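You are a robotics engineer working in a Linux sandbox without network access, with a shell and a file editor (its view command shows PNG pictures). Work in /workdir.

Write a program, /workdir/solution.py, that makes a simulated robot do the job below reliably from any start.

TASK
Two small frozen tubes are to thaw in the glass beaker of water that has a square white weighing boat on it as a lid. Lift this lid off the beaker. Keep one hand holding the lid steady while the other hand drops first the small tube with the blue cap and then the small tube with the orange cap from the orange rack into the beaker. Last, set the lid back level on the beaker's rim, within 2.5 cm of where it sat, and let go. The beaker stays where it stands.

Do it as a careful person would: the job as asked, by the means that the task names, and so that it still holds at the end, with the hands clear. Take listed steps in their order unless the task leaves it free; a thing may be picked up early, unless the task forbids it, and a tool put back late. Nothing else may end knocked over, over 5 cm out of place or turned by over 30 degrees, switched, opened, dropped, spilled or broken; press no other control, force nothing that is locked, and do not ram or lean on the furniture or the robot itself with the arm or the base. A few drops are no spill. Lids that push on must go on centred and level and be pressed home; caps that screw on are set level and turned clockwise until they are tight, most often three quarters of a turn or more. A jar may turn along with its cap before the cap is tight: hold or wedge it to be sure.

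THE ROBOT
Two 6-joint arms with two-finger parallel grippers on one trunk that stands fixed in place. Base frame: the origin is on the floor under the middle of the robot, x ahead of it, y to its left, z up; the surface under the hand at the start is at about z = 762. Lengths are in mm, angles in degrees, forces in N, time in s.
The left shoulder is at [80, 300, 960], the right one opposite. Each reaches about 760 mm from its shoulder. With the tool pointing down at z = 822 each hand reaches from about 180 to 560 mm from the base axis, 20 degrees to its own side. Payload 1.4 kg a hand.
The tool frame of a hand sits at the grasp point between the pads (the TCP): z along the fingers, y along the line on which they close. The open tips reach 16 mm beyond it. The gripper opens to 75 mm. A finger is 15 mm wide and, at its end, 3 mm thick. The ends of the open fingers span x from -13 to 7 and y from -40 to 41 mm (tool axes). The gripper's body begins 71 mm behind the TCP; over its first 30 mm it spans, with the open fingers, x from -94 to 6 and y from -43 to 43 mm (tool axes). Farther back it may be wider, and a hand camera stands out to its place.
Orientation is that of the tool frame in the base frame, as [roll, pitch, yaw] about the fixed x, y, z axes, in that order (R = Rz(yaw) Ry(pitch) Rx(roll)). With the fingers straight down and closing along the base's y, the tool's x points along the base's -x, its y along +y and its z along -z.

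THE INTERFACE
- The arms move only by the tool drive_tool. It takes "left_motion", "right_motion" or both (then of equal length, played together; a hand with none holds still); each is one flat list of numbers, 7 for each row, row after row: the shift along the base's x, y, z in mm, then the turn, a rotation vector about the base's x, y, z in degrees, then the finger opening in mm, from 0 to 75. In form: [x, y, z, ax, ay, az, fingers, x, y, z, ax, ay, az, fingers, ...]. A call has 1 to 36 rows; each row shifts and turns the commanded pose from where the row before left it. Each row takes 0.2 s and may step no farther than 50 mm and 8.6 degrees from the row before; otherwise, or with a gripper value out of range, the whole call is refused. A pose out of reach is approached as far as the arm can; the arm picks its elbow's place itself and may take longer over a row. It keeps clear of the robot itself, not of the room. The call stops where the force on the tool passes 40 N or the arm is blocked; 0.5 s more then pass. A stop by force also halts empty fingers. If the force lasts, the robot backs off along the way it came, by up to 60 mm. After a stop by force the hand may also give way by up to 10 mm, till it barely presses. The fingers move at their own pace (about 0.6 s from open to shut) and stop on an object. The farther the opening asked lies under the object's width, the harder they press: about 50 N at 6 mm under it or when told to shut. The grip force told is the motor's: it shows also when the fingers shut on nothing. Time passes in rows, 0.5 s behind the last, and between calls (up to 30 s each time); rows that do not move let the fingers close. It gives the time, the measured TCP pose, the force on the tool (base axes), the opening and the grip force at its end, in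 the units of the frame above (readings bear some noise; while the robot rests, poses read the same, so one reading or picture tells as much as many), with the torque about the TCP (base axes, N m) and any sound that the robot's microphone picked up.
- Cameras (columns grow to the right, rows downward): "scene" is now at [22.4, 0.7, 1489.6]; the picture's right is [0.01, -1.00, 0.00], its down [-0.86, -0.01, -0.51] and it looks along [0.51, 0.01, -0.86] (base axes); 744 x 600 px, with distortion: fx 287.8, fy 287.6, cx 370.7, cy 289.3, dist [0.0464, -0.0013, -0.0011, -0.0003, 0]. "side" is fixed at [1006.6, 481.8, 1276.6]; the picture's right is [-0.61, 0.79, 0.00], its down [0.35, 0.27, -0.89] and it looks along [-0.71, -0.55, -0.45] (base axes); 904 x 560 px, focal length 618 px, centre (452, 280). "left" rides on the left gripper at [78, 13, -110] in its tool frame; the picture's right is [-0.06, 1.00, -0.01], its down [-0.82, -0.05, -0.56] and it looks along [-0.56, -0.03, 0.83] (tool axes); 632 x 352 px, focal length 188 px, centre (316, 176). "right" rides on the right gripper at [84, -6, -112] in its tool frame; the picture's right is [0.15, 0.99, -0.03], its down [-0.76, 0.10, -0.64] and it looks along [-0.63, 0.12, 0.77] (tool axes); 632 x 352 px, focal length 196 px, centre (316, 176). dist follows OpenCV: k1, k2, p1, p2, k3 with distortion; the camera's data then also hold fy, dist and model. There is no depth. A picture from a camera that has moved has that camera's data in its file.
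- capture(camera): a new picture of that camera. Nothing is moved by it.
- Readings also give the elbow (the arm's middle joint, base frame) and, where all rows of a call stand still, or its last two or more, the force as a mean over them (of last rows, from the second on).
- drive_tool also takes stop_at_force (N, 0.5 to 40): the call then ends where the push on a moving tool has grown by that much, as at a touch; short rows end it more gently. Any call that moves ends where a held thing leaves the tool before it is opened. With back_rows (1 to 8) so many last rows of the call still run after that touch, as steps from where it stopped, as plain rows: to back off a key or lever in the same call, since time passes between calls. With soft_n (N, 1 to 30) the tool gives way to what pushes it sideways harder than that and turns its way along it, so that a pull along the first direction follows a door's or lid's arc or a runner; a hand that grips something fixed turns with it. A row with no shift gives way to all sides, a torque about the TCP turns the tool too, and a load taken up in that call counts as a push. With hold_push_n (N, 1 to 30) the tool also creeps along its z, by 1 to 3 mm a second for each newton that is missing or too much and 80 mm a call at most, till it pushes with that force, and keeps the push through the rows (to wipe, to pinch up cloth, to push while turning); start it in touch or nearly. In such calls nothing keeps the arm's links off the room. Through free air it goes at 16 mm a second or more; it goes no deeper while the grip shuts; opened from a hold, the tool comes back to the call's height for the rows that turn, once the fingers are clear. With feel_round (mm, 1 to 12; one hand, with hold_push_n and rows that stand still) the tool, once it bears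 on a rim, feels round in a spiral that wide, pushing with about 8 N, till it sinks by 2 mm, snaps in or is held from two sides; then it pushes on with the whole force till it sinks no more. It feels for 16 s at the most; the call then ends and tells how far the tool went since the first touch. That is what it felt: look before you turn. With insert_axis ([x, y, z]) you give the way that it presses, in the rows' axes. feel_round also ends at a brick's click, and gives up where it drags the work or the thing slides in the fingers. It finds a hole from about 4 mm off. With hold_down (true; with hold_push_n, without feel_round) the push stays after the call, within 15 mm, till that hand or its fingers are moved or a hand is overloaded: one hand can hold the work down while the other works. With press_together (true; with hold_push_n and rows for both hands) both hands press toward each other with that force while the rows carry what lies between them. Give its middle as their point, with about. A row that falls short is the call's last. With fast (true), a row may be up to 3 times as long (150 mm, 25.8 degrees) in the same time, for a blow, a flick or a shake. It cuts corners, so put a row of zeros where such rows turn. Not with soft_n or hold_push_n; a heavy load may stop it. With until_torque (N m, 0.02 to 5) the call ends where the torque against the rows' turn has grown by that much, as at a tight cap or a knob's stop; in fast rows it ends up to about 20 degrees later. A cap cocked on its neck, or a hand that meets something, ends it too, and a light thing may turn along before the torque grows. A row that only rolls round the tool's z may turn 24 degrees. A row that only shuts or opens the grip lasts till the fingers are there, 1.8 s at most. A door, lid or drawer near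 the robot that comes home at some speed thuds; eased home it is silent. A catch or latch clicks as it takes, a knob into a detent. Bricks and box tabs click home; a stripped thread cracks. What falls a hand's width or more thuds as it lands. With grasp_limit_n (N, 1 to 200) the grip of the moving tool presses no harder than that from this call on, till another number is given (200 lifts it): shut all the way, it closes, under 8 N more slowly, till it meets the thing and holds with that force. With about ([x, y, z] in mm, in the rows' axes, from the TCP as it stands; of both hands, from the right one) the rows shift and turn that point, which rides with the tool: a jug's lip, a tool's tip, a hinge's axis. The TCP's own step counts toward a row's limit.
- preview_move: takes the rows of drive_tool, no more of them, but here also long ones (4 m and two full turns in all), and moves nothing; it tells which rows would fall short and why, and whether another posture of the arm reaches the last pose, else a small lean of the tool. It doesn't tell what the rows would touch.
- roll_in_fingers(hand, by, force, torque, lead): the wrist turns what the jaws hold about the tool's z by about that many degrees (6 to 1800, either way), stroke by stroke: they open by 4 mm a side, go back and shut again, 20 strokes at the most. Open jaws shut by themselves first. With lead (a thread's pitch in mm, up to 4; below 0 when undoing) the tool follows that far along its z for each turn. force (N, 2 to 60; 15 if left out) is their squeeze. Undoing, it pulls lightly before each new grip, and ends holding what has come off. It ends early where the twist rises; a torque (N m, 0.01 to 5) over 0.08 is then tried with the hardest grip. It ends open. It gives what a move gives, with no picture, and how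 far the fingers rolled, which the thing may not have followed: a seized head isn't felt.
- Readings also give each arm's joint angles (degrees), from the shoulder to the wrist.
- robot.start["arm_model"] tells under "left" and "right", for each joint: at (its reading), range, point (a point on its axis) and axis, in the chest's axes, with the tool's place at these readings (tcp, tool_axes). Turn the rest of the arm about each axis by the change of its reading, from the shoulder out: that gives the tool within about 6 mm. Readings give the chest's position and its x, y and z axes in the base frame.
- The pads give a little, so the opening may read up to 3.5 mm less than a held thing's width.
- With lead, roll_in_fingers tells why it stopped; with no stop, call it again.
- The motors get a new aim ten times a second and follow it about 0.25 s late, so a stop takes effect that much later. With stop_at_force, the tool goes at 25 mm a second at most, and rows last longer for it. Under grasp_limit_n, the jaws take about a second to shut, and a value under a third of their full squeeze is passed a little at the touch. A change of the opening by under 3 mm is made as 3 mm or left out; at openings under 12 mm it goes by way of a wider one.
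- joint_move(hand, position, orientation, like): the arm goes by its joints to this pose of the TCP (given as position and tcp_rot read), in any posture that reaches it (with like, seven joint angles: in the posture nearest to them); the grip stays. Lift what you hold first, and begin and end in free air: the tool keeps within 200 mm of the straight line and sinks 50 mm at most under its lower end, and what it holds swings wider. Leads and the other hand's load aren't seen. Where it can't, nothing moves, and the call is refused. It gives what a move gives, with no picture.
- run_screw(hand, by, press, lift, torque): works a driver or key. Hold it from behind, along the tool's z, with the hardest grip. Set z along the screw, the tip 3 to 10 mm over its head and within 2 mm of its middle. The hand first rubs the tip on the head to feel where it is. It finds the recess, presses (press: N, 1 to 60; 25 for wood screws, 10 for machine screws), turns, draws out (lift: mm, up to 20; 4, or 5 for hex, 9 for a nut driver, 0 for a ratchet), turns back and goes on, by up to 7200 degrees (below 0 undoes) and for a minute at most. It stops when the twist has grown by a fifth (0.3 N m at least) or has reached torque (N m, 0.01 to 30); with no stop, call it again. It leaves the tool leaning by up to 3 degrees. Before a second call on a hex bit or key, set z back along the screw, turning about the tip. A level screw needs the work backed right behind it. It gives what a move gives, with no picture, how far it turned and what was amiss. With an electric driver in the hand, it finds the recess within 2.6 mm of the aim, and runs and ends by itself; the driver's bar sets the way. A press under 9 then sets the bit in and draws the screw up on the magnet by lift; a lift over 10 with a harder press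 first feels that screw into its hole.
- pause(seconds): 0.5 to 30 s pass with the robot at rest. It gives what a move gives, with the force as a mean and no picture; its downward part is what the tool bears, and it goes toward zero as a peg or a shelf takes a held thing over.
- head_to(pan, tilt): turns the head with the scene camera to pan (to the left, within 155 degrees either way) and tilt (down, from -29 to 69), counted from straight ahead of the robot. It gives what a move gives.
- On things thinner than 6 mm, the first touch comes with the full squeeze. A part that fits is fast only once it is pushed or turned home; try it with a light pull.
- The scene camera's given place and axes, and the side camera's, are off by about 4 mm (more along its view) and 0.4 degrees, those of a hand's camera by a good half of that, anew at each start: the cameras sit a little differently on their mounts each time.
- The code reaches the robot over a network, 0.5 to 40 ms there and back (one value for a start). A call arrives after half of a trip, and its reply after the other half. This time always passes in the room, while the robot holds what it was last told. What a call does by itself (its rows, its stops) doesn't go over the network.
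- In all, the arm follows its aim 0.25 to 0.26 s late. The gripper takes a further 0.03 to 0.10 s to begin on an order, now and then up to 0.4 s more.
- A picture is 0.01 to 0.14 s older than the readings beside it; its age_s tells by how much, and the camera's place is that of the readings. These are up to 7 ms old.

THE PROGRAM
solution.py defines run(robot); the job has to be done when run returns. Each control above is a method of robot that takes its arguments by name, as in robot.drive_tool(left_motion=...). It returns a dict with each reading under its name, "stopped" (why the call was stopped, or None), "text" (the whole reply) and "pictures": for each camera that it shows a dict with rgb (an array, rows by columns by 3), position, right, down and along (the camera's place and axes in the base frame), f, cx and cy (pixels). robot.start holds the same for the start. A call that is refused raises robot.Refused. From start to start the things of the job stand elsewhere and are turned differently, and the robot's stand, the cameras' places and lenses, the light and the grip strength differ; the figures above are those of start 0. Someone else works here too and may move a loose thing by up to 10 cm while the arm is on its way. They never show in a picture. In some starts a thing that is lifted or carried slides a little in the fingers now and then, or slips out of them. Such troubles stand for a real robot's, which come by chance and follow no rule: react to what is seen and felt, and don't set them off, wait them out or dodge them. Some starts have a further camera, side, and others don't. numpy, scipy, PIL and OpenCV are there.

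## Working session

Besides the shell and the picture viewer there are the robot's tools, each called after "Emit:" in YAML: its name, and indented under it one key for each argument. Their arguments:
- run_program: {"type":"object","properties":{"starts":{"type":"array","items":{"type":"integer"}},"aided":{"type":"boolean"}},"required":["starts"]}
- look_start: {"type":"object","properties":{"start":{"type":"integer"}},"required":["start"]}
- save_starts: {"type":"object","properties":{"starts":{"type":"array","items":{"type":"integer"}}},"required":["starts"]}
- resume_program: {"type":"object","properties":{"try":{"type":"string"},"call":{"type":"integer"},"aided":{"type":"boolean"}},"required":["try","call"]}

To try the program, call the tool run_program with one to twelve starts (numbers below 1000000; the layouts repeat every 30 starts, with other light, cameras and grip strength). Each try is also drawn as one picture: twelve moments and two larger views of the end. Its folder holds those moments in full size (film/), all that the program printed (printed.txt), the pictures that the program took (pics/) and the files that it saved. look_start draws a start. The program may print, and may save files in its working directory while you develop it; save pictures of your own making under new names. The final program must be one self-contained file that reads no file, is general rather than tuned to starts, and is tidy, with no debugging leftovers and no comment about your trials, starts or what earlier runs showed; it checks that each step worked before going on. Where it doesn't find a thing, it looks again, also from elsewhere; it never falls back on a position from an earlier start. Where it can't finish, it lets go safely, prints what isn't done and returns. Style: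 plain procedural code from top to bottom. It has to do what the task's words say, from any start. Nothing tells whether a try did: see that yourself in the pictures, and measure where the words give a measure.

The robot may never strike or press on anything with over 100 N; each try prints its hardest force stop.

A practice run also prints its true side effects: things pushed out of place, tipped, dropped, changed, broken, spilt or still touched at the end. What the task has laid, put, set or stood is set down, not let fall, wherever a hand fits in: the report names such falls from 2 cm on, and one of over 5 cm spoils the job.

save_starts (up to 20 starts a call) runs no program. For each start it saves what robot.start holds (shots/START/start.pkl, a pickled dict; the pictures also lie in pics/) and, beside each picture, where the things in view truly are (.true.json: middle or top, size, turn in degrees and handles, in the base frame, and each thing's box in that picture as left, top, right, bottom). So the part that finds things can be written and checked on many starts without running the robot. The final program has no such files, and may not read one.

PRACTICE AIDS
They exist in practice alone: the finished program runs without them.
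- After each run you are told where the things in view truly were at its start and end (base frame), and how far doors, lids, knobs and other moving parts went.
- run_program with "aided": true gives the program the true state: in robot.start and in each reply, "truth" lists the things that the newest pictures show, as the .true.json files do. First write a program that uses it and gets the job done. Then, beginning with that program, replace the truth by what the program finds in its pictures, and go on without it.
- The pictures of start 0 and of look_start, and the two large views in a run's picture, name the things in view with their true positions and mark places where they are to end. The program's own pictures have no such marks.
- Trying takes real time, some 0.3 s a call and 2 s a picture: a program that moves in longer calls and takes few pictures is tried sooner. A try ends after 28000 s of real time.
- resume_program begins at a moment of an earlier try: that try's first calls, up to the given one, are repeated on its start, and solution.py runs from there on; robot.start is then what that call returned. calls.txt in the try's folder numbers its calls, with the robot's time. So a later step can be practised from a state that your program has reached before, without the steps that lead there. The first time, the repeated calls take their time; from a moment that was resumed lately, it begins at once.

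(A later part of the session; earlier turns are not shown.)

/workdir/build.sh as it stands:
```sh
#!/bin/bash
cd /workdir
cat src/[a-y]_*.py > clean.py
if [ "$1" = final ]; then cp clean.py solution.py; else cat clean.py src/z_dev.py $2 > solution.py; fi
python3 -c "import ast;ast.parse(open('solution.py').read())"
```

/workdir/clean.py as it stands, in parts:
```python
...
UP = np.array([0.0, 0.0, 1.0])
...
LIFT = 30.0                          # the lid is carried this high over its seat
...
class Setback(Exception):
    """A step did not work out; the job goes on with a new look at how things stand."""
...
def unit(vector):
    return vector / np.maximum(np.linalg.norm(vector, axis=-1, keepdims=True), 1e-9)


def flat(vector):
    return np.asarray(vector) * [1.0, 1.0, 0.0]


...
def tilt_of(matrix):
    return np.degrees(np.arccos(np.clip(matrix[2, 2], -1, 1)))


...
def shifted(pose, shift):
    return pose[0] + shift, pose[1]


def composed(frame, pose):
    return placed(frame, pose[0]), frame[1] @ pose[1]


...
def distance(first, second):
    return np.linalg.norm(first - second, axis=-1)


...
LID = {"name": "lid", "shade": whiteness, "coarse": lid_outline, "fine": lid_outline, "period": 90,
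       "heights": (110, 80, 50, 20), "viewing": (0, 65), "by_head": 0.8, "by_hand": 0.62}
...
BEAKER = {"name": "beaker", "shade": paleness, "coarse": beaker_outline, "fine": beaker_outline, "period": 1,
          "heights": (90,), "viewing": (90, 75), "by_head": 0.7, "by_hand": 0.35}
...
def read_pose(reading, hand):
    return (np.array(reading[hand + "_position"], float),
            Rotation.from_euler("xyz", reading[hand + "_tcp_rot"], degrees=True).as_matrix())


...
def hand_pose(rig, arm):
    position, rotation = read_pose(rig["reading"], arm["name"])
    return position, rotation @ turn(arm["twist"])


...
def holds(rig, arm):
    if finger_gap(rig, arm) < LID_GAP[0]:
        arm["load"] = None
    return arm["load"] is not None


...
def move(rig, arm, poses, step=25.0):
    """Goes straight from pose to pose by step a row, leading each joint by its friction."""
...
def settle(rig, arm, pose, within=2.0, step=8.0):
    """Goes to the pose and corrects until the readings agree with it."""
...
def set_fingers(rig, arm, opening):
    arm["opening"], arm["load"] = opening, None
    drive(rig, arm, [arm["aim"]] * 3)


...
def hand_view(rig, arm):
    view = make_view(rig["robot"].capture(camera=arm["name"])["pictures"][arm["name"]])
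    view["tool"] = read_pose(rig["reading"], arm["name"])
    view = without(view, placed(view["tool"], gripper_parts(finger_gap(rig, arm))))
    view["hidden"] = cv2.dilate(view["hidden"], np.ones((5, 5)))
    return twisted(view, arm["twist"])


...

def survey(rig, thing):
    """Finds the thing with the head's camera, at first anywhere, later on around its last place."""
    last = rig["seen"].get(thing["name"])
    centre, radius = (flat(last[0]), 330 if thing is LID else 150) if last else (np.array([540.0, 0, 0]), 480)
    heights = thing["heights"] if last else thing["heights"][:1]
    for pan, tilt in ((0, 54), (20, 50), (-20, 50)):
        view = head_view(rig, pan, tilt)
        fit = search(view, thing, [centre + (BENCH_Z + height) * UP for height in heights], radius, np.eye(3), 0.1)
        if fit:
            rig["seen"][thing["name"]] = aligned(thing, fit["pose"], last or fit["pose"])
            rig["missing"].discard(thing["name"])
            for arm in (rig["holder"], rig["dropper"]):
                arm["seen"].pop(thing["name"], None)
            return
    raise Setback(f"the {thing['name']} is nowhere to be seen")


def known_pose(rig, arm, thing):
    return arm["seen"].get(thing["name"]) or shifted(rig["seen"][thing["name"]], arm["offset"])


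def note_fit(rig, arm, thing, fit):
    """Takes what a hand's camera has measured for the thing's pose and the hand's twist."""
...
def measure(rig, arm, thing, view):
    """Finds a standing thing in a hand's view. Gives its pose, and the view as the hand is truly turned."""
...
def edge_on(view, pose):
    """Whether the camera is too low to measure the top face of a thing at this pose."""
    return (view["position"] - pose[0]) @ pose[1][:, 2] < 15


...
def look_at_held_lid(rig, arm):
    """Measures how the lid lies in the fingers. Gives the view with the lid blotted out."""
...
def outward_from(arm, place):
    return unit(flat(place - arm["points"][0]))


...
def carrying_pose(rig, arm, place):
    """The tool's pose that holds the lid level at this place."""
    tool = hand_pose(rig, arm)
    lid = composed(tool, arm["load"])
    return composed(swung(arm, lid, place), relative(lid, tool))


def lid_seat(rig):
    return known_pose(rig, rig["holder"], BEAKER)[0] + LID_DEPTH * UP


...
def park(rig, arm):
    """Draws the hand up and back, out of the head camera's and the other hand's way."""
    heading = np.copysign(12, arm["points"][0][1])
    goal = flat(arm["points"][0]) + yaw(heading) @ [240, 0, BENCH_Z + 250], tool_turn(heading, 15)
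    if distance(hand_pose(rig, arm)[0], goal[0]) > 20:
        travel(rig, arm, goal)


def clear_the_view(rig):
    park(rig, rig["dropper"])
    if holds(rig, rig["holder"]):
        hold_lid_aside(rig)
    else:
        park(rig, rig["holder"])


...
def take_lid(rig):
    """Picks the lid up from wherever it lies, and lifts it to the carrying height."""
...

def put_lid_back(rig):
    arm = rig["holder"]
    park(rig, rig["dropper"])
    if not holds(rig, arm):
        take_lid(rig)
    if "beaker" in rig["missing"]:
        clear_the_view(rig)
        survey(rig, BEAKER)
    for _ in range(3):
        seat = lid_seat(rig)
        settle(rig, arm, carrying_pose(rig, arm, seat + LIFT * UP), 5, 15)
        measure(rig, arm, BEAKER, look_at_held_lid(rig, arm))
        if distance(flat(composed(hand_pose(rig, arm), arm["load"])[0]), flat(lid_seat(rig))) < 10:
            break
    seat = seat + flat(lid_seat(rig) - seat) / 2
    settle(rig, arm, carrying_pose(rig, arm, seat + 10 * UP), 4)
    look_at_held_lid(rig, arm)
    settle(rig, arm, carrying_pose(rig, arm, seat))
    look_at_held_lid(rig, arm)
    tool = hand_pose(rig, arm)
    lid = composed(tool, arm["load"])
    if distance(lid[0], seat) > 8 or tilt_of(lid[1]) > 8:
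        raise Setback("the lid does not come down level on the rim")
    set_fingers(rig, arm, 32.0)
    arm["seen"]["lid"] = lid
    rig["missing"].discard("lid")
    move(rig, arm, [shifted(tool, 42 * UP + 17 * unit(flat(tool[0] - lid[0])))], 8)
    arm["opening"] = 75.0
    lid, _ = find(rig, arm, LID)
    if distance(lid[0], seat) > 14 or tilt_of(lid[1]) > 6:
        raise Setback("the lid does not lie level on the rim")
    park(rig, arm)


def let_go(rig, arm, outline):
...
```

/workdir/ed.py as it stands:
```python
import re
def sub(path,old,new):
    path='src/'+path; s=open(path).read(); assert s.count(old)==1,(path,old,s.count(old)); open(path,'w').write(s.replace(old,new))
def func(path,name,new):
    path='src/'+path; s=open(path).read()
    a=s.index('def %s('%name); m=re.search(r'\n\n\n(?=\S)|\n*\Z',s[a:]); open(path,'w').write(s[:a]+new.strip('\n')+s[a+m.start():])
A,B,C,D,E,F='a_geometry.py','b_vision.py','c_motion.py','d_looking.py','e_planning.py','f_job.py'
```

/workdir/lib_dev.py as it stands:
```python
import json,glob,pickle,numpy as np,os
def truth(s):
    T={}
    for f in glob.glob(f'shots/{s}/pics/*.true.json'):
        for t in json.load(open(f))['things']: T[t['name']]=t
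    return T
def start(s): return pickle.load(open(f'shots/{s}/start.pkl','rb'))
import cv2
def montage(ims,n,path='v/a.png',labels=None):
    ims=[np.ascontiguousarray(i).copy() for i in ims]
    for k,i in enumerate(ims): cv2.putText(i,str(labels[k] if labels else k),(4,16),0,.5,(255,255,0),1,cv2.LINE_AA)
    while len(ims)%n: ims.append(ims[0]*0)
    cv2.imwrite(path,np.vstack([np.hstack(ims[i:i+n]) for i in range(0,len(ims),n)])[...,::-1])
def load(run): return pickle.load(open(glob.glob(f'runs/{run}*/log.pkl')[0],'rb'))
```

```bash
cd /workdir && python3 - <<'P'
from ed import *
func(F,'put_lid_back','''
def put_lid_back(rig):
    arm, moved = rig["holder"], "beaker" in rig["missing"]
    park(rig, rig["dropper"])
    if not holds(rig, arm):
        take_lid(rig)
    if moved:
        clear_the_view(rig)
        survey(rig, BEAKER)
    seat = lid_seat(rig)
    settle(rig, arm, carrying_pose(rig, arm, seat + LIFT * UP), 5, 15)
    view = look_at_held_lid(rig, arm)
    if not moved and not edge_on(view, composed(view["tool"], arm["load"])):
        # The place from which the lid was taken is the more exact, unless the beaker has left it.
        shift = flat(measure(rig, arm, BEAKER, view)[0][0] - seat)
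        seat = seat + shift if np.linalg.norm(shift) > 12 else seat
    for height, within in ((10, 4), (0, 2)):
        settle(rig, arm, carrying_pose(rig, arm, seat + height * UP), within)
        look_at_held_lid(rig, arm)
    tool = hand_pose(rig, arm)
    lid = composed(tool, arm["load"])
    if distance(lid[0], seat) > 8 or tilt_of(lid[1]) > 8:
        raise Setback("the lid does not come down level on the rim")
    set_fingers(rig, arm, 32.0)
    arm["seen"]["lid"] = lid
    rig["missing"].discard("lid")
    free = shifted(tool, 42 * UP + 17 * unit(flat(tool[0] - lid[0])))
    move(rig, arm, [free, shifted(free, 30 * UP - 25 * outward_from(arm, seat))], 10)
    lid, _ = measure(rig, arm, LID, hand_view(rig, arm))
    if distance(lid[0], seat) > 14 or tilt_of(lid[1]) > 6:
        raise Setback("the lid does not lie level on the rim")
    arm["opening"] = 75.0
    park(rig, arm)
''')
sub(D,'''                arm["seen"].pop(thing["name"], None)''','''                if distance(known_pose(rig, arm, thing)[0], fit["pose"][0] + arm["offset"]) > 12:
                    del arm["seen"][thing["name"]]''')
s=open('src/'+D).read()
k='''def known_pose(rig, arm, thing):
    return arm["seen"].get(thing["name"]) or shifted(rig["seen"][thing["name"]], arm["offset"])


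'''
open('src/'+D,'w').write(s.replace(k,'').replace('def survey(',k+'def survey('))
P
./build.sh; python3 - <<'P'
from lib_dev import *
from clean import *
np.set_printoptions(precision=1,suppress=True)
L=load('013_start101')
for i,(n,k,o) in enumerate(L):
    b=[t for t in o.get('truth',[]) if t['name']=='weighing boat']
    if b and 'right_motion' in k and o['right_width']<5:
        p=read_pose(o,'right'); print(i,o['t'],(np.array(b[0]['centre'])-p[0])@p[1],b[0]['tilt'],o['right_width'],o['right_gripper_force'])
P
grep held runs/013_start101/dev.txt | cut -c1-80
```

```text
23 37.4 [ 1.4 28.9 23.9] 1 2.4 12.6
24 39.5 [ 0.9 28.9 23.6] 1 2.4 12.6
26 43.0 [ 3.5 31.6 24.6] 1 2.4 13.2
78 136.3 [ 1.1 28.3 24.2] 0 2.4 12.4
80 140.1 [ 3.2 31.3 32.4] 3 2.4 12.7
82 143.3 [ 1.6 28.3 31.5] 3 2.4 12.2
84 145.2 [ 1.6 28.8 31.3] 1 2.4 12.3
86 147.1 [ 0.8 28.9 31.1] 0 2.4 12.7
[25] held [531.6 -141.8 905.3] y63 t1 [2.2 34.9 15.5] [100, 92, 91, 38, 35, 25, 
[79] held [469.8 -101. 907.9] y71 t0 [1.8 34.6 15.5] [100, 92, 91, 43, 35, 19, 3
[83] held [529.6 -138.9 902. ] y62 t2 [3.4 34.2 21.4] [97, 92, 84, 39, 11, 36, 1
[85] held [531.5 -140.1 889.1] y62 t1 [2.9 34.7 22.3] [100, 92, 91, 33, 37, 18, 
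[87] held [531.5 -140.7 878.5] y62 t0 [2.5 34.8 22.7] [100, 92, 92, 33, 37, 25, 
```

```bash
cd /workdir && python3 - <<'P'
from lib_dev import *
L=load('013_start101')
rows=np.round(L[80][1]['right_motion'],3).tolist()
open('exp3.py','w').write(f'''
import numpy as np
from scipy.spatial.transform import Rotation
ROWS=np.reshape({rows},(-1,7)); LIMIT=15
def run(robot):
    def show(o):
        b=[t for t in o.get('truth',[]) if t['name']=='weighing boat']
        R=Rotation.from_euler('xyz',o['right_tcp_rot'],degrees=True).as_matrix()
        print(b and (((np.array(b[0]['centre'])-o['right_position'])@R).round(),b[0]['tilt']),o['right_width'],o['right_gripper_force'],o['stopped'])
    show(robot.drive_tool(right_motion=[0]*21,grasp_limit_n=LIMIT))
    for k in range(10):
        o=robot.drive_tool(right_motion=(ROWS if k%2==0 else -ROWS[::-1]*[1,1,1,1,1,1,0]).ravel().tolist(),grasp_limit_n=LIMIT); show(o)
        if o['stopped']: break
''')
P
cp exp3.py solution.py
```

```text
(no output)
```

Emit:
resume_program:
  try: "013_start101"
  call: 79
  aided: true

```text
start 101: the program ran to its end; ended at 173 s after 11 calls; force stops 0; side effects: boat s1 is still touched; picture: runs/014_start101/film.png
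truly, at the start (base frame, mm): weighing boat middle [532.0, -145.0, 868.0], turned 62.0 degrees; frozen buffer tube middle [559.0, 72.0, 792.0], turned 0.0 degrees; salt beaker middle [532.0, -145.0, 813.0], turned 62.0 degrees; master mix tube middle [594.0, 41.0, 792.0], turned -177.0 degrees; dna tube cap middle [400.0, 282.0, 816.0], turned -73.0 degrees; bead tube cap middle [435.0, 314.0, 816.0], turned -59.0 degrees; library tube cap middle [432.0, 246.0, 816.0], turned -29.0 degrees; dna tube middle [400.0, 282.0, 792.0], turned -73.0 degrees; fresh tube cap middle [467.0, 278.0, 816.0], turned -65.0 degrees; bead tube middle [435.0, 314.0, 792.0], turned -59.0 degrees; library tube middle [432.0, 246.0, 792.0], turned -29.0 degrees; fresh tube middle [467.0, 278.0, 792.0], turned -65.0 degrees; sample rack middle [458.0, 253.0, 781.0], turned -48.0 degrees; cell suspension tube cap middle [464.0, 210.0, 816.0], turned -35.0 degrees; digest tube cap middle [499.0, 242.0, 816.0], turned -71.0 degrees; cell suspension tube middle [464.0, 210.0, 792.0], turned -35.0 degrees
truly, at the end (base frame, mm): weighing boat middle [475.0, -106.0, 887.0], turned 67.0 degrees; frozen buffer tube middle [535.0, -157.0, 778.0], turned -100.0 degrees; salt beaker middle [532.0, -145.0, 813.0], turned 62.0 degrees; master mix tube middle [544.0, -147.0, 784.0], turned 5.0 degrees; frozen buffer tube cap middle [511.0, -153.0, 778.0], turned -100.0 degrees; master mix tube cap middle [541.0, -124.0, 779.0], turned 5.0 degrees; used tip pot middle [314.0, 446.0, 818.0], turned -51.0 degrees; dna tube cap middle [400.0, 282.0, 816.0], turned -73.0 degrees; bead tube cap middle [435.0, 314.0, 816.0], turned -59.0 degrees; dna tube middle [400.0, 282.0, 792.0], turned -73.0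 degrees; library tube cap middle [432.0, 246.0, 816.0], turned -29.0 degrees; water blank tube cap middle [521.0, 102.0, 816.0], turned -66.0 degrees; bead tube middle [435.0, 314.0, 792.0], turned -59.0 degrees; fresh tube cap middle [467.0, 278.0, 816.0], turned -65.0 degrees; water blank tube middle [521.0, 102.0, 792.0], turned -66.0 degrees; reagent rack middle [582.0, 80.0, 781.0], turned -41.0 degrees
truly, parts that move: small tip box lid turns from 0 (shut) to 115 (open) degrees: -0 at the start, -0 to -0 on the way, -0 at the end
(array([ 1., 29., 24.]), 0) 2.4 13.1 None
(array([ 3., 32., 32.]), 2) 2.4 12.5 None
(array([ 1., 28., 32.]), 3) 2.4 11.8 None
(array([ 3., 31., 32.]), 3) 2.4 11.7 None
(array([ 1., 28., 31.]), 3) 2.4 12.2 None
(array([ 4., 31., 32.]), 3) 2.4 12.4 None
(array([ 1., 27., 31.]), 3) 2.4 11.8 None
(array([ 4., 31., 32.]), 3) 2.4 12.3 None
(array([ 1., 27., 31.]), 3) 2.4 12.6 None
(array([ 4., 31., 32.]), 3) 2.4 12.0 None
(array([ 1., 27., 32.]), 3) 2.4 12.0 None
```

```bash
cd /workdir && cat build.sh && ./build.sh && wc -l solution.py clean.py && ls
```

```text
#!/bin/bash
cd /workdir
cat src/[a-y]_*.py > clean.py
if [ "$1" = final ]; then cp clean.py solution.py; else cat clean.py src/z_dev.py $2 > solution.py; fi
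python3 -c "import ast;ast.parse(open('solution.py').read())"
  1248 solution.py
  1198 clean.py
  2446 total
an1.py
an10.py
an11.py
an12.py
an13.py
an2.py
an3.py
an4.py
an5.py
an6.py
an7.py
an8.py
an9.py
build.sh
clean.py
ed.py
exp1.py
exp2.py
exp3.py
exp_head.py
inj.sh
inject.py
kin.py
lib_dev.py
pics
runs
scan.py
shots
show.py
sol_v.py
solution.py
src
src_v1
src_v2
start0
t_depth.py
t_false.py
t_lying.py
t_place.py
t_scene.py
t_seat.py
t_water.py
tr.py
tr2.py
v
vis.py
```

```bash
cd /workdir && cat src/a_geometry.py src/b_vision.py
```

```text
"""Lift the lid off the beaker, drop the blue and the orange tube in, and put the lid back.

The head camera finds the things roughly. Each hand then measures its own target by fitting the
thing's outline to the pictures of its camera, which also tells how the hand is truly turned.
Lengths are in mm. A pose is a pair (position, rotation matrix) in the base frame.
"""
import itertools

import cv2
import numpy as np
from scipy import ndimage
from scipy.spatial.distance import cdist
from scipy.spatial.transform import Rotation

LID_HAND, TUBE_HAND = "right", "left"
UP = np.array([0.0, 0.0, 1.0])
BENCH_Z = 762.0                      # rough; the cameras measure the true heights
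JOINTS = [0, 1, 3, 4, 5, 6]          # the joint readings that move

# The lid's frame is at the middle of its rim, the rack's on its top face, the beaker's at its mouth.
LID_HALF, LID_CORNER, LID_DEPTH, LID_FOOT = 40.0, 11.5, 20.0, 30.0
LID_SLOPE = 22.0
BEAKER_RADIUS, BEAKER_HEIGHT = 34.0, 90.0
WATER_RADIUS, WATER_FOOT, WATER_TOP = 32.0, -85.0, -46.0
RACK_HALF = np.array([76.0, 40.0, 13.0])
RACK_SLOTS = np.array([(x, y, 0.0) for y in (-24, 0, 24) for x in range(-60, 61, 24)])
HOLE_RADIUS, CAP_RADIUS = 6.0, 6.5
CAP_OVER_RACK, CAP_OVER_FOOT = 22.0, 44.0   # a tube's frame is at the middle of its cap
TUBE_MIDDLE = np.array([0.0, 0.0, -20.0])

SQUEEZE = 15.0                       # N
LID_GAP, TUBE_GAP = (1.0, 6.0), (7.0, 15.0)   # finger openings that tell of a good hold
LIFT = 30.0                          # the lid is carried this high over its seat
ATTEMPTS = 10


class Setback(Exception):
    """A step did not work out; the job goes on with a new look at how things stand."""


# ---------------------------------------------------------------- geometry

def unit(vector):
    return vector / np.maximum(np.linalg.norm(vector, axis=-1, keepdims=True), 1e-9)


def flat(vector):
    return np.asarray(vector) * [1.0, 1.0, 0.0]


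def turn(degrees):
    """Rotation matrix of a rotation vector."""
    return cv2.Rodrigues(np.radians(np.asarray(degrees, float)))[0]


def turn_of(matrix):
    return Rotation.from_matrix(matrix).as_rotvec(degrees=True)


def yaw(degrees):
    return turn(UP * degrees)


def heading_of(vector):
    return np.degrees(np.arctan2(vector[1], vector[0]))


def tilt_of(matrix):
    return np.degrees(np.arccos(np.clip(matrix[2, 2], -1, 1)))


def placed(pose, points):
    return np.asarray(points, float) @ pose[1].T + pose[0]


def shifted(pose, shift):
    return pose[0] + shift, pose[1]


def composed(frame, pose):
    return placed(frame, pose[0]), frame[1] @ pose[1]


def relative(frame, pose):
    return (pose[0] - frame[0]) @ frame[1], frame[1].T @ pose[1]


def distance(first, second):
    return np.linalg.norm(first - second, axis=-1)


def ranked(options):
    return sorted(options, key=lambda option: option[0])


def cheapest(options):
    """Of (cost, item) pairs the item that costs least, or None."""
    return ranked(options)[0][1] if options else None


def circle(count):
    angles = np.arange(count) * 2 * np.pi / count
    return np.stack([np.cos(angles), np.sin(angles), np.zeros(count)], axis=1)


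def cylinder(radius, low, high):
    """Points on an upright cylinder."""
    return np.vstack([circle(12) * radius + z * UP for z in np.linspace(low, high, 3)])


def tool_turn(heading, pitch):
    """Fingers down, then pitched forward along the heading, closing level."""
    return yaw(heading) @ turn([0, -pitch, 0]) @ np.diag([-1.0, 1.0, -1.0])


def gripper_parts(opening):
    """Corner points of the gripper's convex parts, in the tool frame."""
    sections = [(16, -3, 5, 3), (-10, -14, 7, 9), (-45, -40, 7, 19), (-71, -90, 7, 32)]
    parts = [np.array(list(itertools.product((-94, 6), (-50, 50), (-71, -100))), float)]
    for side in (-1, 1):
        rings = [[(x, side * (opening / 2 + y), z) for x in (back, front) for y in (0, thick)]
                 for z, back, front, thick in sections]
        parts += [np.array(near + far, float) for near, far in zip(rings, rings[1:])]
    return parts


# ---------------------------------------------------------------- cameras

def make_view(picture):
    """Camera data with the picture balanced so that white things are near (1, 1, 1)."""
    rgb = picture["rgb"].astype(np.float32)
    pixels = rgb[::2, ::2].reshape(-1, 3)
    top = pixels.max(axis=1)
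    greys = pixels[(pixels.min(axis=1) > 0.7 * top) & (top > 70) & (top < 245)]
    if len(greys) > 200:
        rgb *= greys.mean() / greys.mean(axis=0)
    rgb /= max(np.percentile(rgb.min(axis=2), 98), 90.0)
    return {"rgb": rgb, "position": np.array(picture["position"], float),
            "axes": np.array([picture["right"], picture["down"], picture["along"]], float),
            "focal": np.array([picture["f"], picture.get("fy", picture["f"])]),
            "centre": np.array([picture["cx"], picture["cy"]]) - 0.5,
            "dist": picture.get("dist"), "hidden": np.zeros(rgb.shape[:2], np.uint8), "tool": None}


def twisted(view, twist):
    """The view of a hand that is turned by this rotation vector (tool axes) about its TCP."""
    if view["tool"] is None:
        return view
    tcp, axes = view["tool"]
    rotation = turn(axes @ twist)
    return dict(view, position=tcp + rotation @ (view["position"] - tcp),
                axes=view["axes"] @ rotation.T, tool=(tcp, rotation @ axes))


def project(view, points):
    local = (points - view["position"]) @ view["axes"].T
    depth = np.maximum(local[..., 2], 1.0)
    x, y = local[..., 0] / depth, local[..., 1] / depth
    if view["dist"] is not None:
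        k1, k2, p1, p2, k3 = view["dist"]
        r2 = np.minimum(x * x + y * y, 2.5)
        gain = 1 + r2 * (k1 + r2 * (k2 + r2 * k3))
        x, y = (x * gain + 2 * p1 * x * y + p2 * (r2 + 2 * x * x),
                y * gain + p1 * (r2 + 2 * y * y) + 2 * p2 * x * y)
    return np.stack([x, y], axis=-1) * view["focal"] + view["centre"]


def sample(image, pixels):
    if image.ndim == 3:
        return np.stack([sample(image[..., k], pixels) for k in range(3)], axis=-1)
    return ndimage.map_coordinates(image, [pixels[..., 1], pixels[..., 0]], order=1, mode="nearest")


def in_sight(view, pixels):
    return ndimage.map_coordinates(view["hidden"], [pixels[..., 1], pixels[..., 0]], order=0, cval=1) == 0


def hull_mask(view, points):
    mask = np.zeros(view["hidden"].shape, np.uint8)
    pixels = np.round(np.clip(project(view, points), -3000, 3000) * 8).astype(np.int32)
    return cv2.fillConvexPoly(mask, cv2.convexHull(pixels), 1, shift=3)


def colours_within(view, points):
    return view["rgb"][hull_mask(view, points) > view["hidden"]]


def without(view, bodies):
    """The view with these convex bodies blotted out."""
    hidden = view["hidden"].copy()
    for points in bodies:
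        hidden |= hull_mask(view, points)
    return dict(view, hidden=hidden)


def mean_over(image, area):
    return cv2.filter2D(image, -1, area / area.sum())


def plane_grid(centre, radius, step):
    ticks = np.arange(-radius, radius + step / 2, step)
    x, y = np.meshgrid(ticks, ticks)
    return np.stack([x, y, 0 * x], axis=-1) + centre


def whiteness(rgb):
    return np.minimum(rgb.min(axis=-1), 1.15) ** 2


def paleness(rgb):
    return np.minimum(rgb.min(axis=-1), 0.8)


def frostiness(rgb):
    """High for a frozen tube's white body, but not for the sheen on a coloured thing."""
    return np.clip(2 * rgb.min(axis=-1) - rgb.max(axis=-1), 0, 0.8)


def orangeness(rgb):
    red, green, blue = np.moveaxis(rgb, -1, 0)
    chroma = np.maximum(red - blue, 0)
    hue = (green - blue) / (chroma + 0.02)
    return chroma * np.clip((0.36 - np.abs(hue - 0.42)) / 0.12, 0, 1)


def tint(rgb, colour):
    """How much of a cap's colour shows: near 1 for the bare cap, a third or more under water."""
    amount = orangeness(rgb) if colour == "orange" else 3.5 * (rgb[..., 2] - rgb[..., :2].max(axis=-1))
    return np.clip(amount / (rgb.max(axis=-1) + 0.15), 0, 1)


def brilliance(rgb, colour):
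    return tint(rgb, colour) * rgb.max(axis=-1)


# ---------------------------------------------------------------- outlines of the things
# Each gives, in the thing's frame and as seen from eye, points on its edges, the edges' directions
# and the directions from bright to dark. pixel is the size of a pixel at the thing.

def lid_outline(eye, pixel):
    straight = LID_HALF - LID_CORNER
    arc = circle(16)[1:4]
    side = np.vstack([[(LID_HALF, y, 0) for y in np.linspace(-straight, straight, 13)],
                      arc * LID_CORNER + [straight, straight, 0]])
    facing = np.vstack([[(1, 0, 0)] * 13, arc])
    points = np.vstack([side @ yaw(angle).T for angle in (0, 90, 180, 270)])
    outward = np.vstack([facing @ yaw(angle).T for angle in (0, 90, 180, 270)])
    along = np.cross(UP, outward)
    # Where only a sliver of the outer wall shows, it blurs into the rim's edge.
    wall = (LID_FOOT - LID_HALF) * outward - LID_DEPTH * UP
    shown = (wall * unit(np.cross(along, eye - points))).sum(axis=1) / pixel
    return points + wall * np.where(shown > 0, np.clip(0.4 - 0.1 * shown, 0, 1), 0)[:, None], along, outward


def box_outline(eye, pixel):
    axes, middle = np.eye(3), -RACK_HALF[2] * UP
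    edges = []
    for k, a, b in itertools.product(range(3), (-1, 1), (-1, 1)):
        first, second = a * axes[k - 1], b * axes[k - 2]
        if ((eye - middle) @ first > RACK_HALF[k - 1]) != ((eye - middle) @ second > RACK_HALF[k - 2]):
            edges += [(middle + (first + second) * RACK_HALF + t * axes[k], axes[k], first + second)
                      for t in np.arange(3 - RACK_HALF[k], RACK_HALF[k] - 2, 4)]
    return np.swapaxes(edges, 0, 1)


def rack_outline(eye, pixel):
    holes = [(slot + HOLE_RADIUS * out, np.cross(UP, out), -out) for slot in RACK_SLOTS for out in circle(6)]
    return np.concatenate([box_outline(eye, pixel), np.swapaxes(holes, 0, 1)], axis=1)


def beaker_outline(eye, pixel):
    """The glass hardly shows, so this is the outline of its pale filling."""
    edges = [(WATER_RADIUS * out + (WATER_FOOT if out @ eye > WATER_RADIUS else WATER_TOP) * UP, np.cross(UP, out), out)
             for out in circle(40)]
    grazing = np.degrees(np.arccos(min(WATER_RADIUS / np.linalg.norm(flat(eye)), 1)))
    for out in (yaw(grazing) @ unit(flat(eye)), yaw(-grazing) @ unit(flat(eye))):
        edges += [(WATER_RADIUS * out + z * UP, UP, out) for z in np.linspace(WATER_FOOT + 4, WATER_TOP - 4, 7)]
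    return np.swapaxes(edges, 0, 1)


# period: the turn after which it looks the same. heights: where its frame may lie over the bench.
# viewing: how far under its frame a hand has to see it, and from how high. by_head, by_hand: the least fit.
LID = {"name": "lid", "shade": whiteness, "coarse": lid_outline, "fine": lid_outline, "period": 90,
       "heights": (110, 80, 50, 20), "viewing": (0, 65), "by_head": 0.8, "by_hand": 0.62}
RACK = {"name": "rack", "shade": orangeness, "coarse": box_outline, "fine": rack_outline, "period": 180,
        "heights": (26,), "viewing": (26, 112), "by_head": 0.6, "by_hand": 0.45}
BEAKER = {"name": "beaker", "shade": paleness, "coarse": beaker_outline, "fine": beaker_outline, "period": 1,
          "heights": (90,), "viewing": (90, 75), "by_head": 0.7, "by_hand": 0.35}


# ---------------------------------------------------------------- finding the things

def outline_in(view, outline, pose):
    eye = (view["position"] - pose[0]) @ pose[1]
    return outline(eye, np.linalg.norm(eye) / view["focal"][0])


def trace_edges(view, shade, outline, pose, reach):
    """Looks across each visible point of the outline for a step from bright to dark."""
    points, along, outward = outline_in(view, outline, pose)
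    pixels = project(view, placed(pose, points))
    normals = unit(project(view, placed(pose, points + 0.5 * along)) - pixels)[:, ::-1] * [1, -1]
    outside = project(view, placed(pose, points + 0.5 * outward)) - pixels
    normals *= np.sign((normals * outside).sum(axis=1))[:, None]
    keep = in_sight(view, pixels + 2 * normals) & in_sight(view, pixels - 2 * normals)
    points, pixels, normals = points[keep], pixels[keep], normals[keep]
    steps = np.arange(-reach - 1, reach + 1.1, 0.5)
    profiles = sample(shade, pixels[:, None] + normals[:, None] * steps[:, None])
    drops, steps = profiles[:, :-4] - profiles[:, 4:], steps[2:-2]
    best = np.clip(np.argmax(drops * (1 - 0.4 * (steps / reach) ** 2), axis=1), 1, len(steps) - 2)
    before, peak, after = (drops[np.arange(len(best)), best + k] for k in (-1, 0, 1))
    offsets = steps[best] + np.clip((before - after) / np.minimum(before - 2 * peak + after, -1e-6) / 4, -0.5, 0.5)
    return points, pixels + normals * offsets[:, None], normals, peak, offsets


def fit_thing(view, shade, thing, guess, leeway, twist_cov):
    """Fits the thing's pose and the hand's twist to the picture.

    leeway holds how far the guess may be off: x, y, z in mm, then turns about them in degrees.
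    """
    prior = np.zeros((9, 9))
    prior[:6, :6] = np.diag(1 / np.square(np.array(leeway, float)))
    prior[6:, 6:] = np.linalg.inv(twist_cov)

    def state(x):
        return twisted(view, x[6:]), (guess[0] + x[:3], turn(x[3:6]) @ guess[1])

    def pixels_of(x, points):
        seen_from, pose = state(x)
        return project(seen_from, placed(pose, points))

    x = np.zeros(9)
    per_mm = view["focal"][0] / np.linalg.norm(view["position"] - guess[0])
    for span in (12, 9, 6, 4, 3, 2, 2, 2):
        reach = max(2.0, round(span * per_mm))
        seen_from, pose = state(x)
        outline = thing["fine" if span < 4 and per_mm > 0.55 else "coarse"]
        points, found, normals, contrast, offsets = trace_edges(seen_from, shade, outline, pose, reach)
        if len(points) < 16:
            return None
        strong = max(np.percentile(contrast, 75), 0.12)
        trust = np.clip(1.5 * contrast / strong, 0, 1) ** 2 * 300 / len(points) / reach ** 2
        for _ in range(4):
            pixels = pixels_of(x, points)
            misses = ((pixels - found) * normals).sum(axis=1)
            slopes = np.array([((pixels_of(x + d, points) - pixels) * normals).sum(axis=1) / 0.02
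                               for d in 0.02 * np.eye(9)])
            weighted = slopes * trust / (1 + (3 * misses / reach) ** 2)
            information = weighted @ slopes.T + prior
            x = x - np.linalg.solve(information, weighted @ misses + prior @ x)
    score = np.mean((np.abs(offsets) < 1.2) & (contrast > 0.25 * strong)) - 0.005 * x @ prior @ x
    return {"pose": state(x)[1], "twist": x[6:], "twist_cov": np.linalg.inv(information)[6:, 6:], "score": score}


def rough_places(view, shade, thing, centre, radius):
    """Upright poses around centre at which the picture is bright inside the outline and dark outside."""
    step, half = 3.0, 45
    grid = plane_grid(centre, radius + 90, step)
    pixels = project(view, grid)
    visible = in_sight(view, pixels).astype(np.float32)
    top_view = sample(shade, pixels) * visible
    angles, scores = np.arange(0, thing["period"], 7.5), []
    for angle in angles:
        pose = centre, yaw(angle)
        rays = placed(pose, outline_in(view, thing["coarse"], pose)[0]) - view["position"]
        on_plane = view["position"] - centre + rays * (centre[2] - view["position"][2]) / rays[:, 2:]
        corners = cv2.convexHull(np.round(on_plane[:, :2] / step + half).astype(np.int32))
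        shape = cv2.fillConvexPoly(np.zeros((2 * half + 1,) * 2, np.float32), corners, 1.0)
        inside = cv2.erode(shape, np.ones((3, 3)))
        around = cv2.dilate(shape, cv2.getStructuringElement(cv2.MORPH_ELLIPSE, (9, 9))) - shape
        inner, outer = (mean_over(top_view, area) / np.maximum(mean_over(visible, area), 0.5) for area in (inside, around))
        scores.append(inner - outer)
    best = np.max(scores, axis=0) * (np.linalg.norm(grid - centre, axis=2) <= radius)
    places = []
    for _ in range(4):
        cell = np.unravel_index(best.argmax(), best.shape)
        if best[cell] > 0.12:
            places.append((best[cell], (grid[cell], yaw(angles[np.argmax(scores, axis=0)[cell]]))))
        best[np.linalg.norm(grid - grid[cell], axis=2) < 30] = 0
    return places


def search(view, thing, centres, radius, twist_cov, height_leeway, tilt_leeway=0.5):
    """The best fit of the thing within radius of one of the centres, or None."""
    shade, enough = thing["shade"](view["rgb"]), thing["by_head" if view["tool"] is None else "by_hand"]
    fits = []
    for centre in centres:
        for contrast, guess in rough_places(view, shade, thing, centre, radius):
            fit = fit_thing(view, shade, thing, guess, (25, 25, height_leeway, tilt_leeway, tilt_leeway, 15), twist_cov)
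            if fit and fit["score"] > enough:
                fits.append((-fit["score"] - contrast, fit))
    return cheapest(fits)


def read_rack(view, rack):
    """The caps that stand in the rack, as (place in the rack's frame, colour)."""
    caps = []
    for slot in sorted(RACK_SLOTS + CAP_OVER_RACK * UP, key=lambda p: distance(placed(rack, p), view["position"])):
        cap = placed(rack, slot)
        body = colours_within(without(view, [cap + cylinder(CAP_RADIUS, -4.5, 4.5)]), cap + cylinder(4.0, -19, -6))
        core = colours_within(view, cap + cylinder(4.5, -3, 3))
        if len(body) > 3 and len(core) > 3 and np.mean(body.min(axis=1) > 0.55 * body.max(axis=1)) > 0.6:
            caps.append((slot, np.median(core, axis=0)))
            view = without(view, [cap + cylinder(CAP_RADIUS + 1, -CAP_OVER_RACK, 5.5)])
    return caps


def lying_tube(view, colour, centre, radius):
    """The pose of a tube that lies at the height of centre and within radius of it, or None."""
    grid, patch = plane_grid(centre, radius + 48, 1.5), plane_grid(np.zeros(3), 48, 1.5)
    pixels = project(view, grid)
    rgb, visible = sample(view["rgb"], pixels), in_sight(view, pixels)
    coloured, pale, options = brilliance(rgb, colour) * visible, frostiness(rgb), []
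    for heading in range(0, 360, 6):
        along, across, _ = np.moveaxis(patch @ yaw(heading), -1, 0)
        left, middle, right = ((np.abs(along + 24) < 18) & (np.abs(across - out) < 3.5) for out in (11, 0, -11))
        cap, body = mean_over(coloured, (np.abs(along) < 4) & (np.abs(across) < 5)), mean_over(pale * visible, middle)
        contrast = body - np.maximum(mean_over(pale, left), mean_over(pale, right))
        score = cap * contrast * ((cap > 0.12) & (body > 0.45) & (contrast > 0.22) & (distance(grid, centre) < radius))
        if score.max() > 0:
            options.append((-score.max(), (grid.reshape(-1, 3)[score.argmax()], yaw(heading) @ turn([0, 90, 0]))))
    if not options:
        return None
    # The camera sees the tube's top, which lines up with a point farther along its axis.
    place, rotation = cheapest(options)
    endwise = unit(place - view["position"]) @ rotation[:, 2]
    return place - CAP_RADIUS * endwise / np.sqrt(1 - endwise ** 2) * rotation[:, 2], rotation


def shows_cap_in_water(view, beaker, colour):
    colours = colours_within(view, beaker + cylinder(WATER_RADIUS, WATER_FOOT, WATER_TOP))
    pixel = distance(beaker + WATER_TOP * UP, view["position"]) / view["focal"][0]
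    return np.sum(tint(colours, colour) > 0.28) >= max(20 / pixel ** 2, 2)
```

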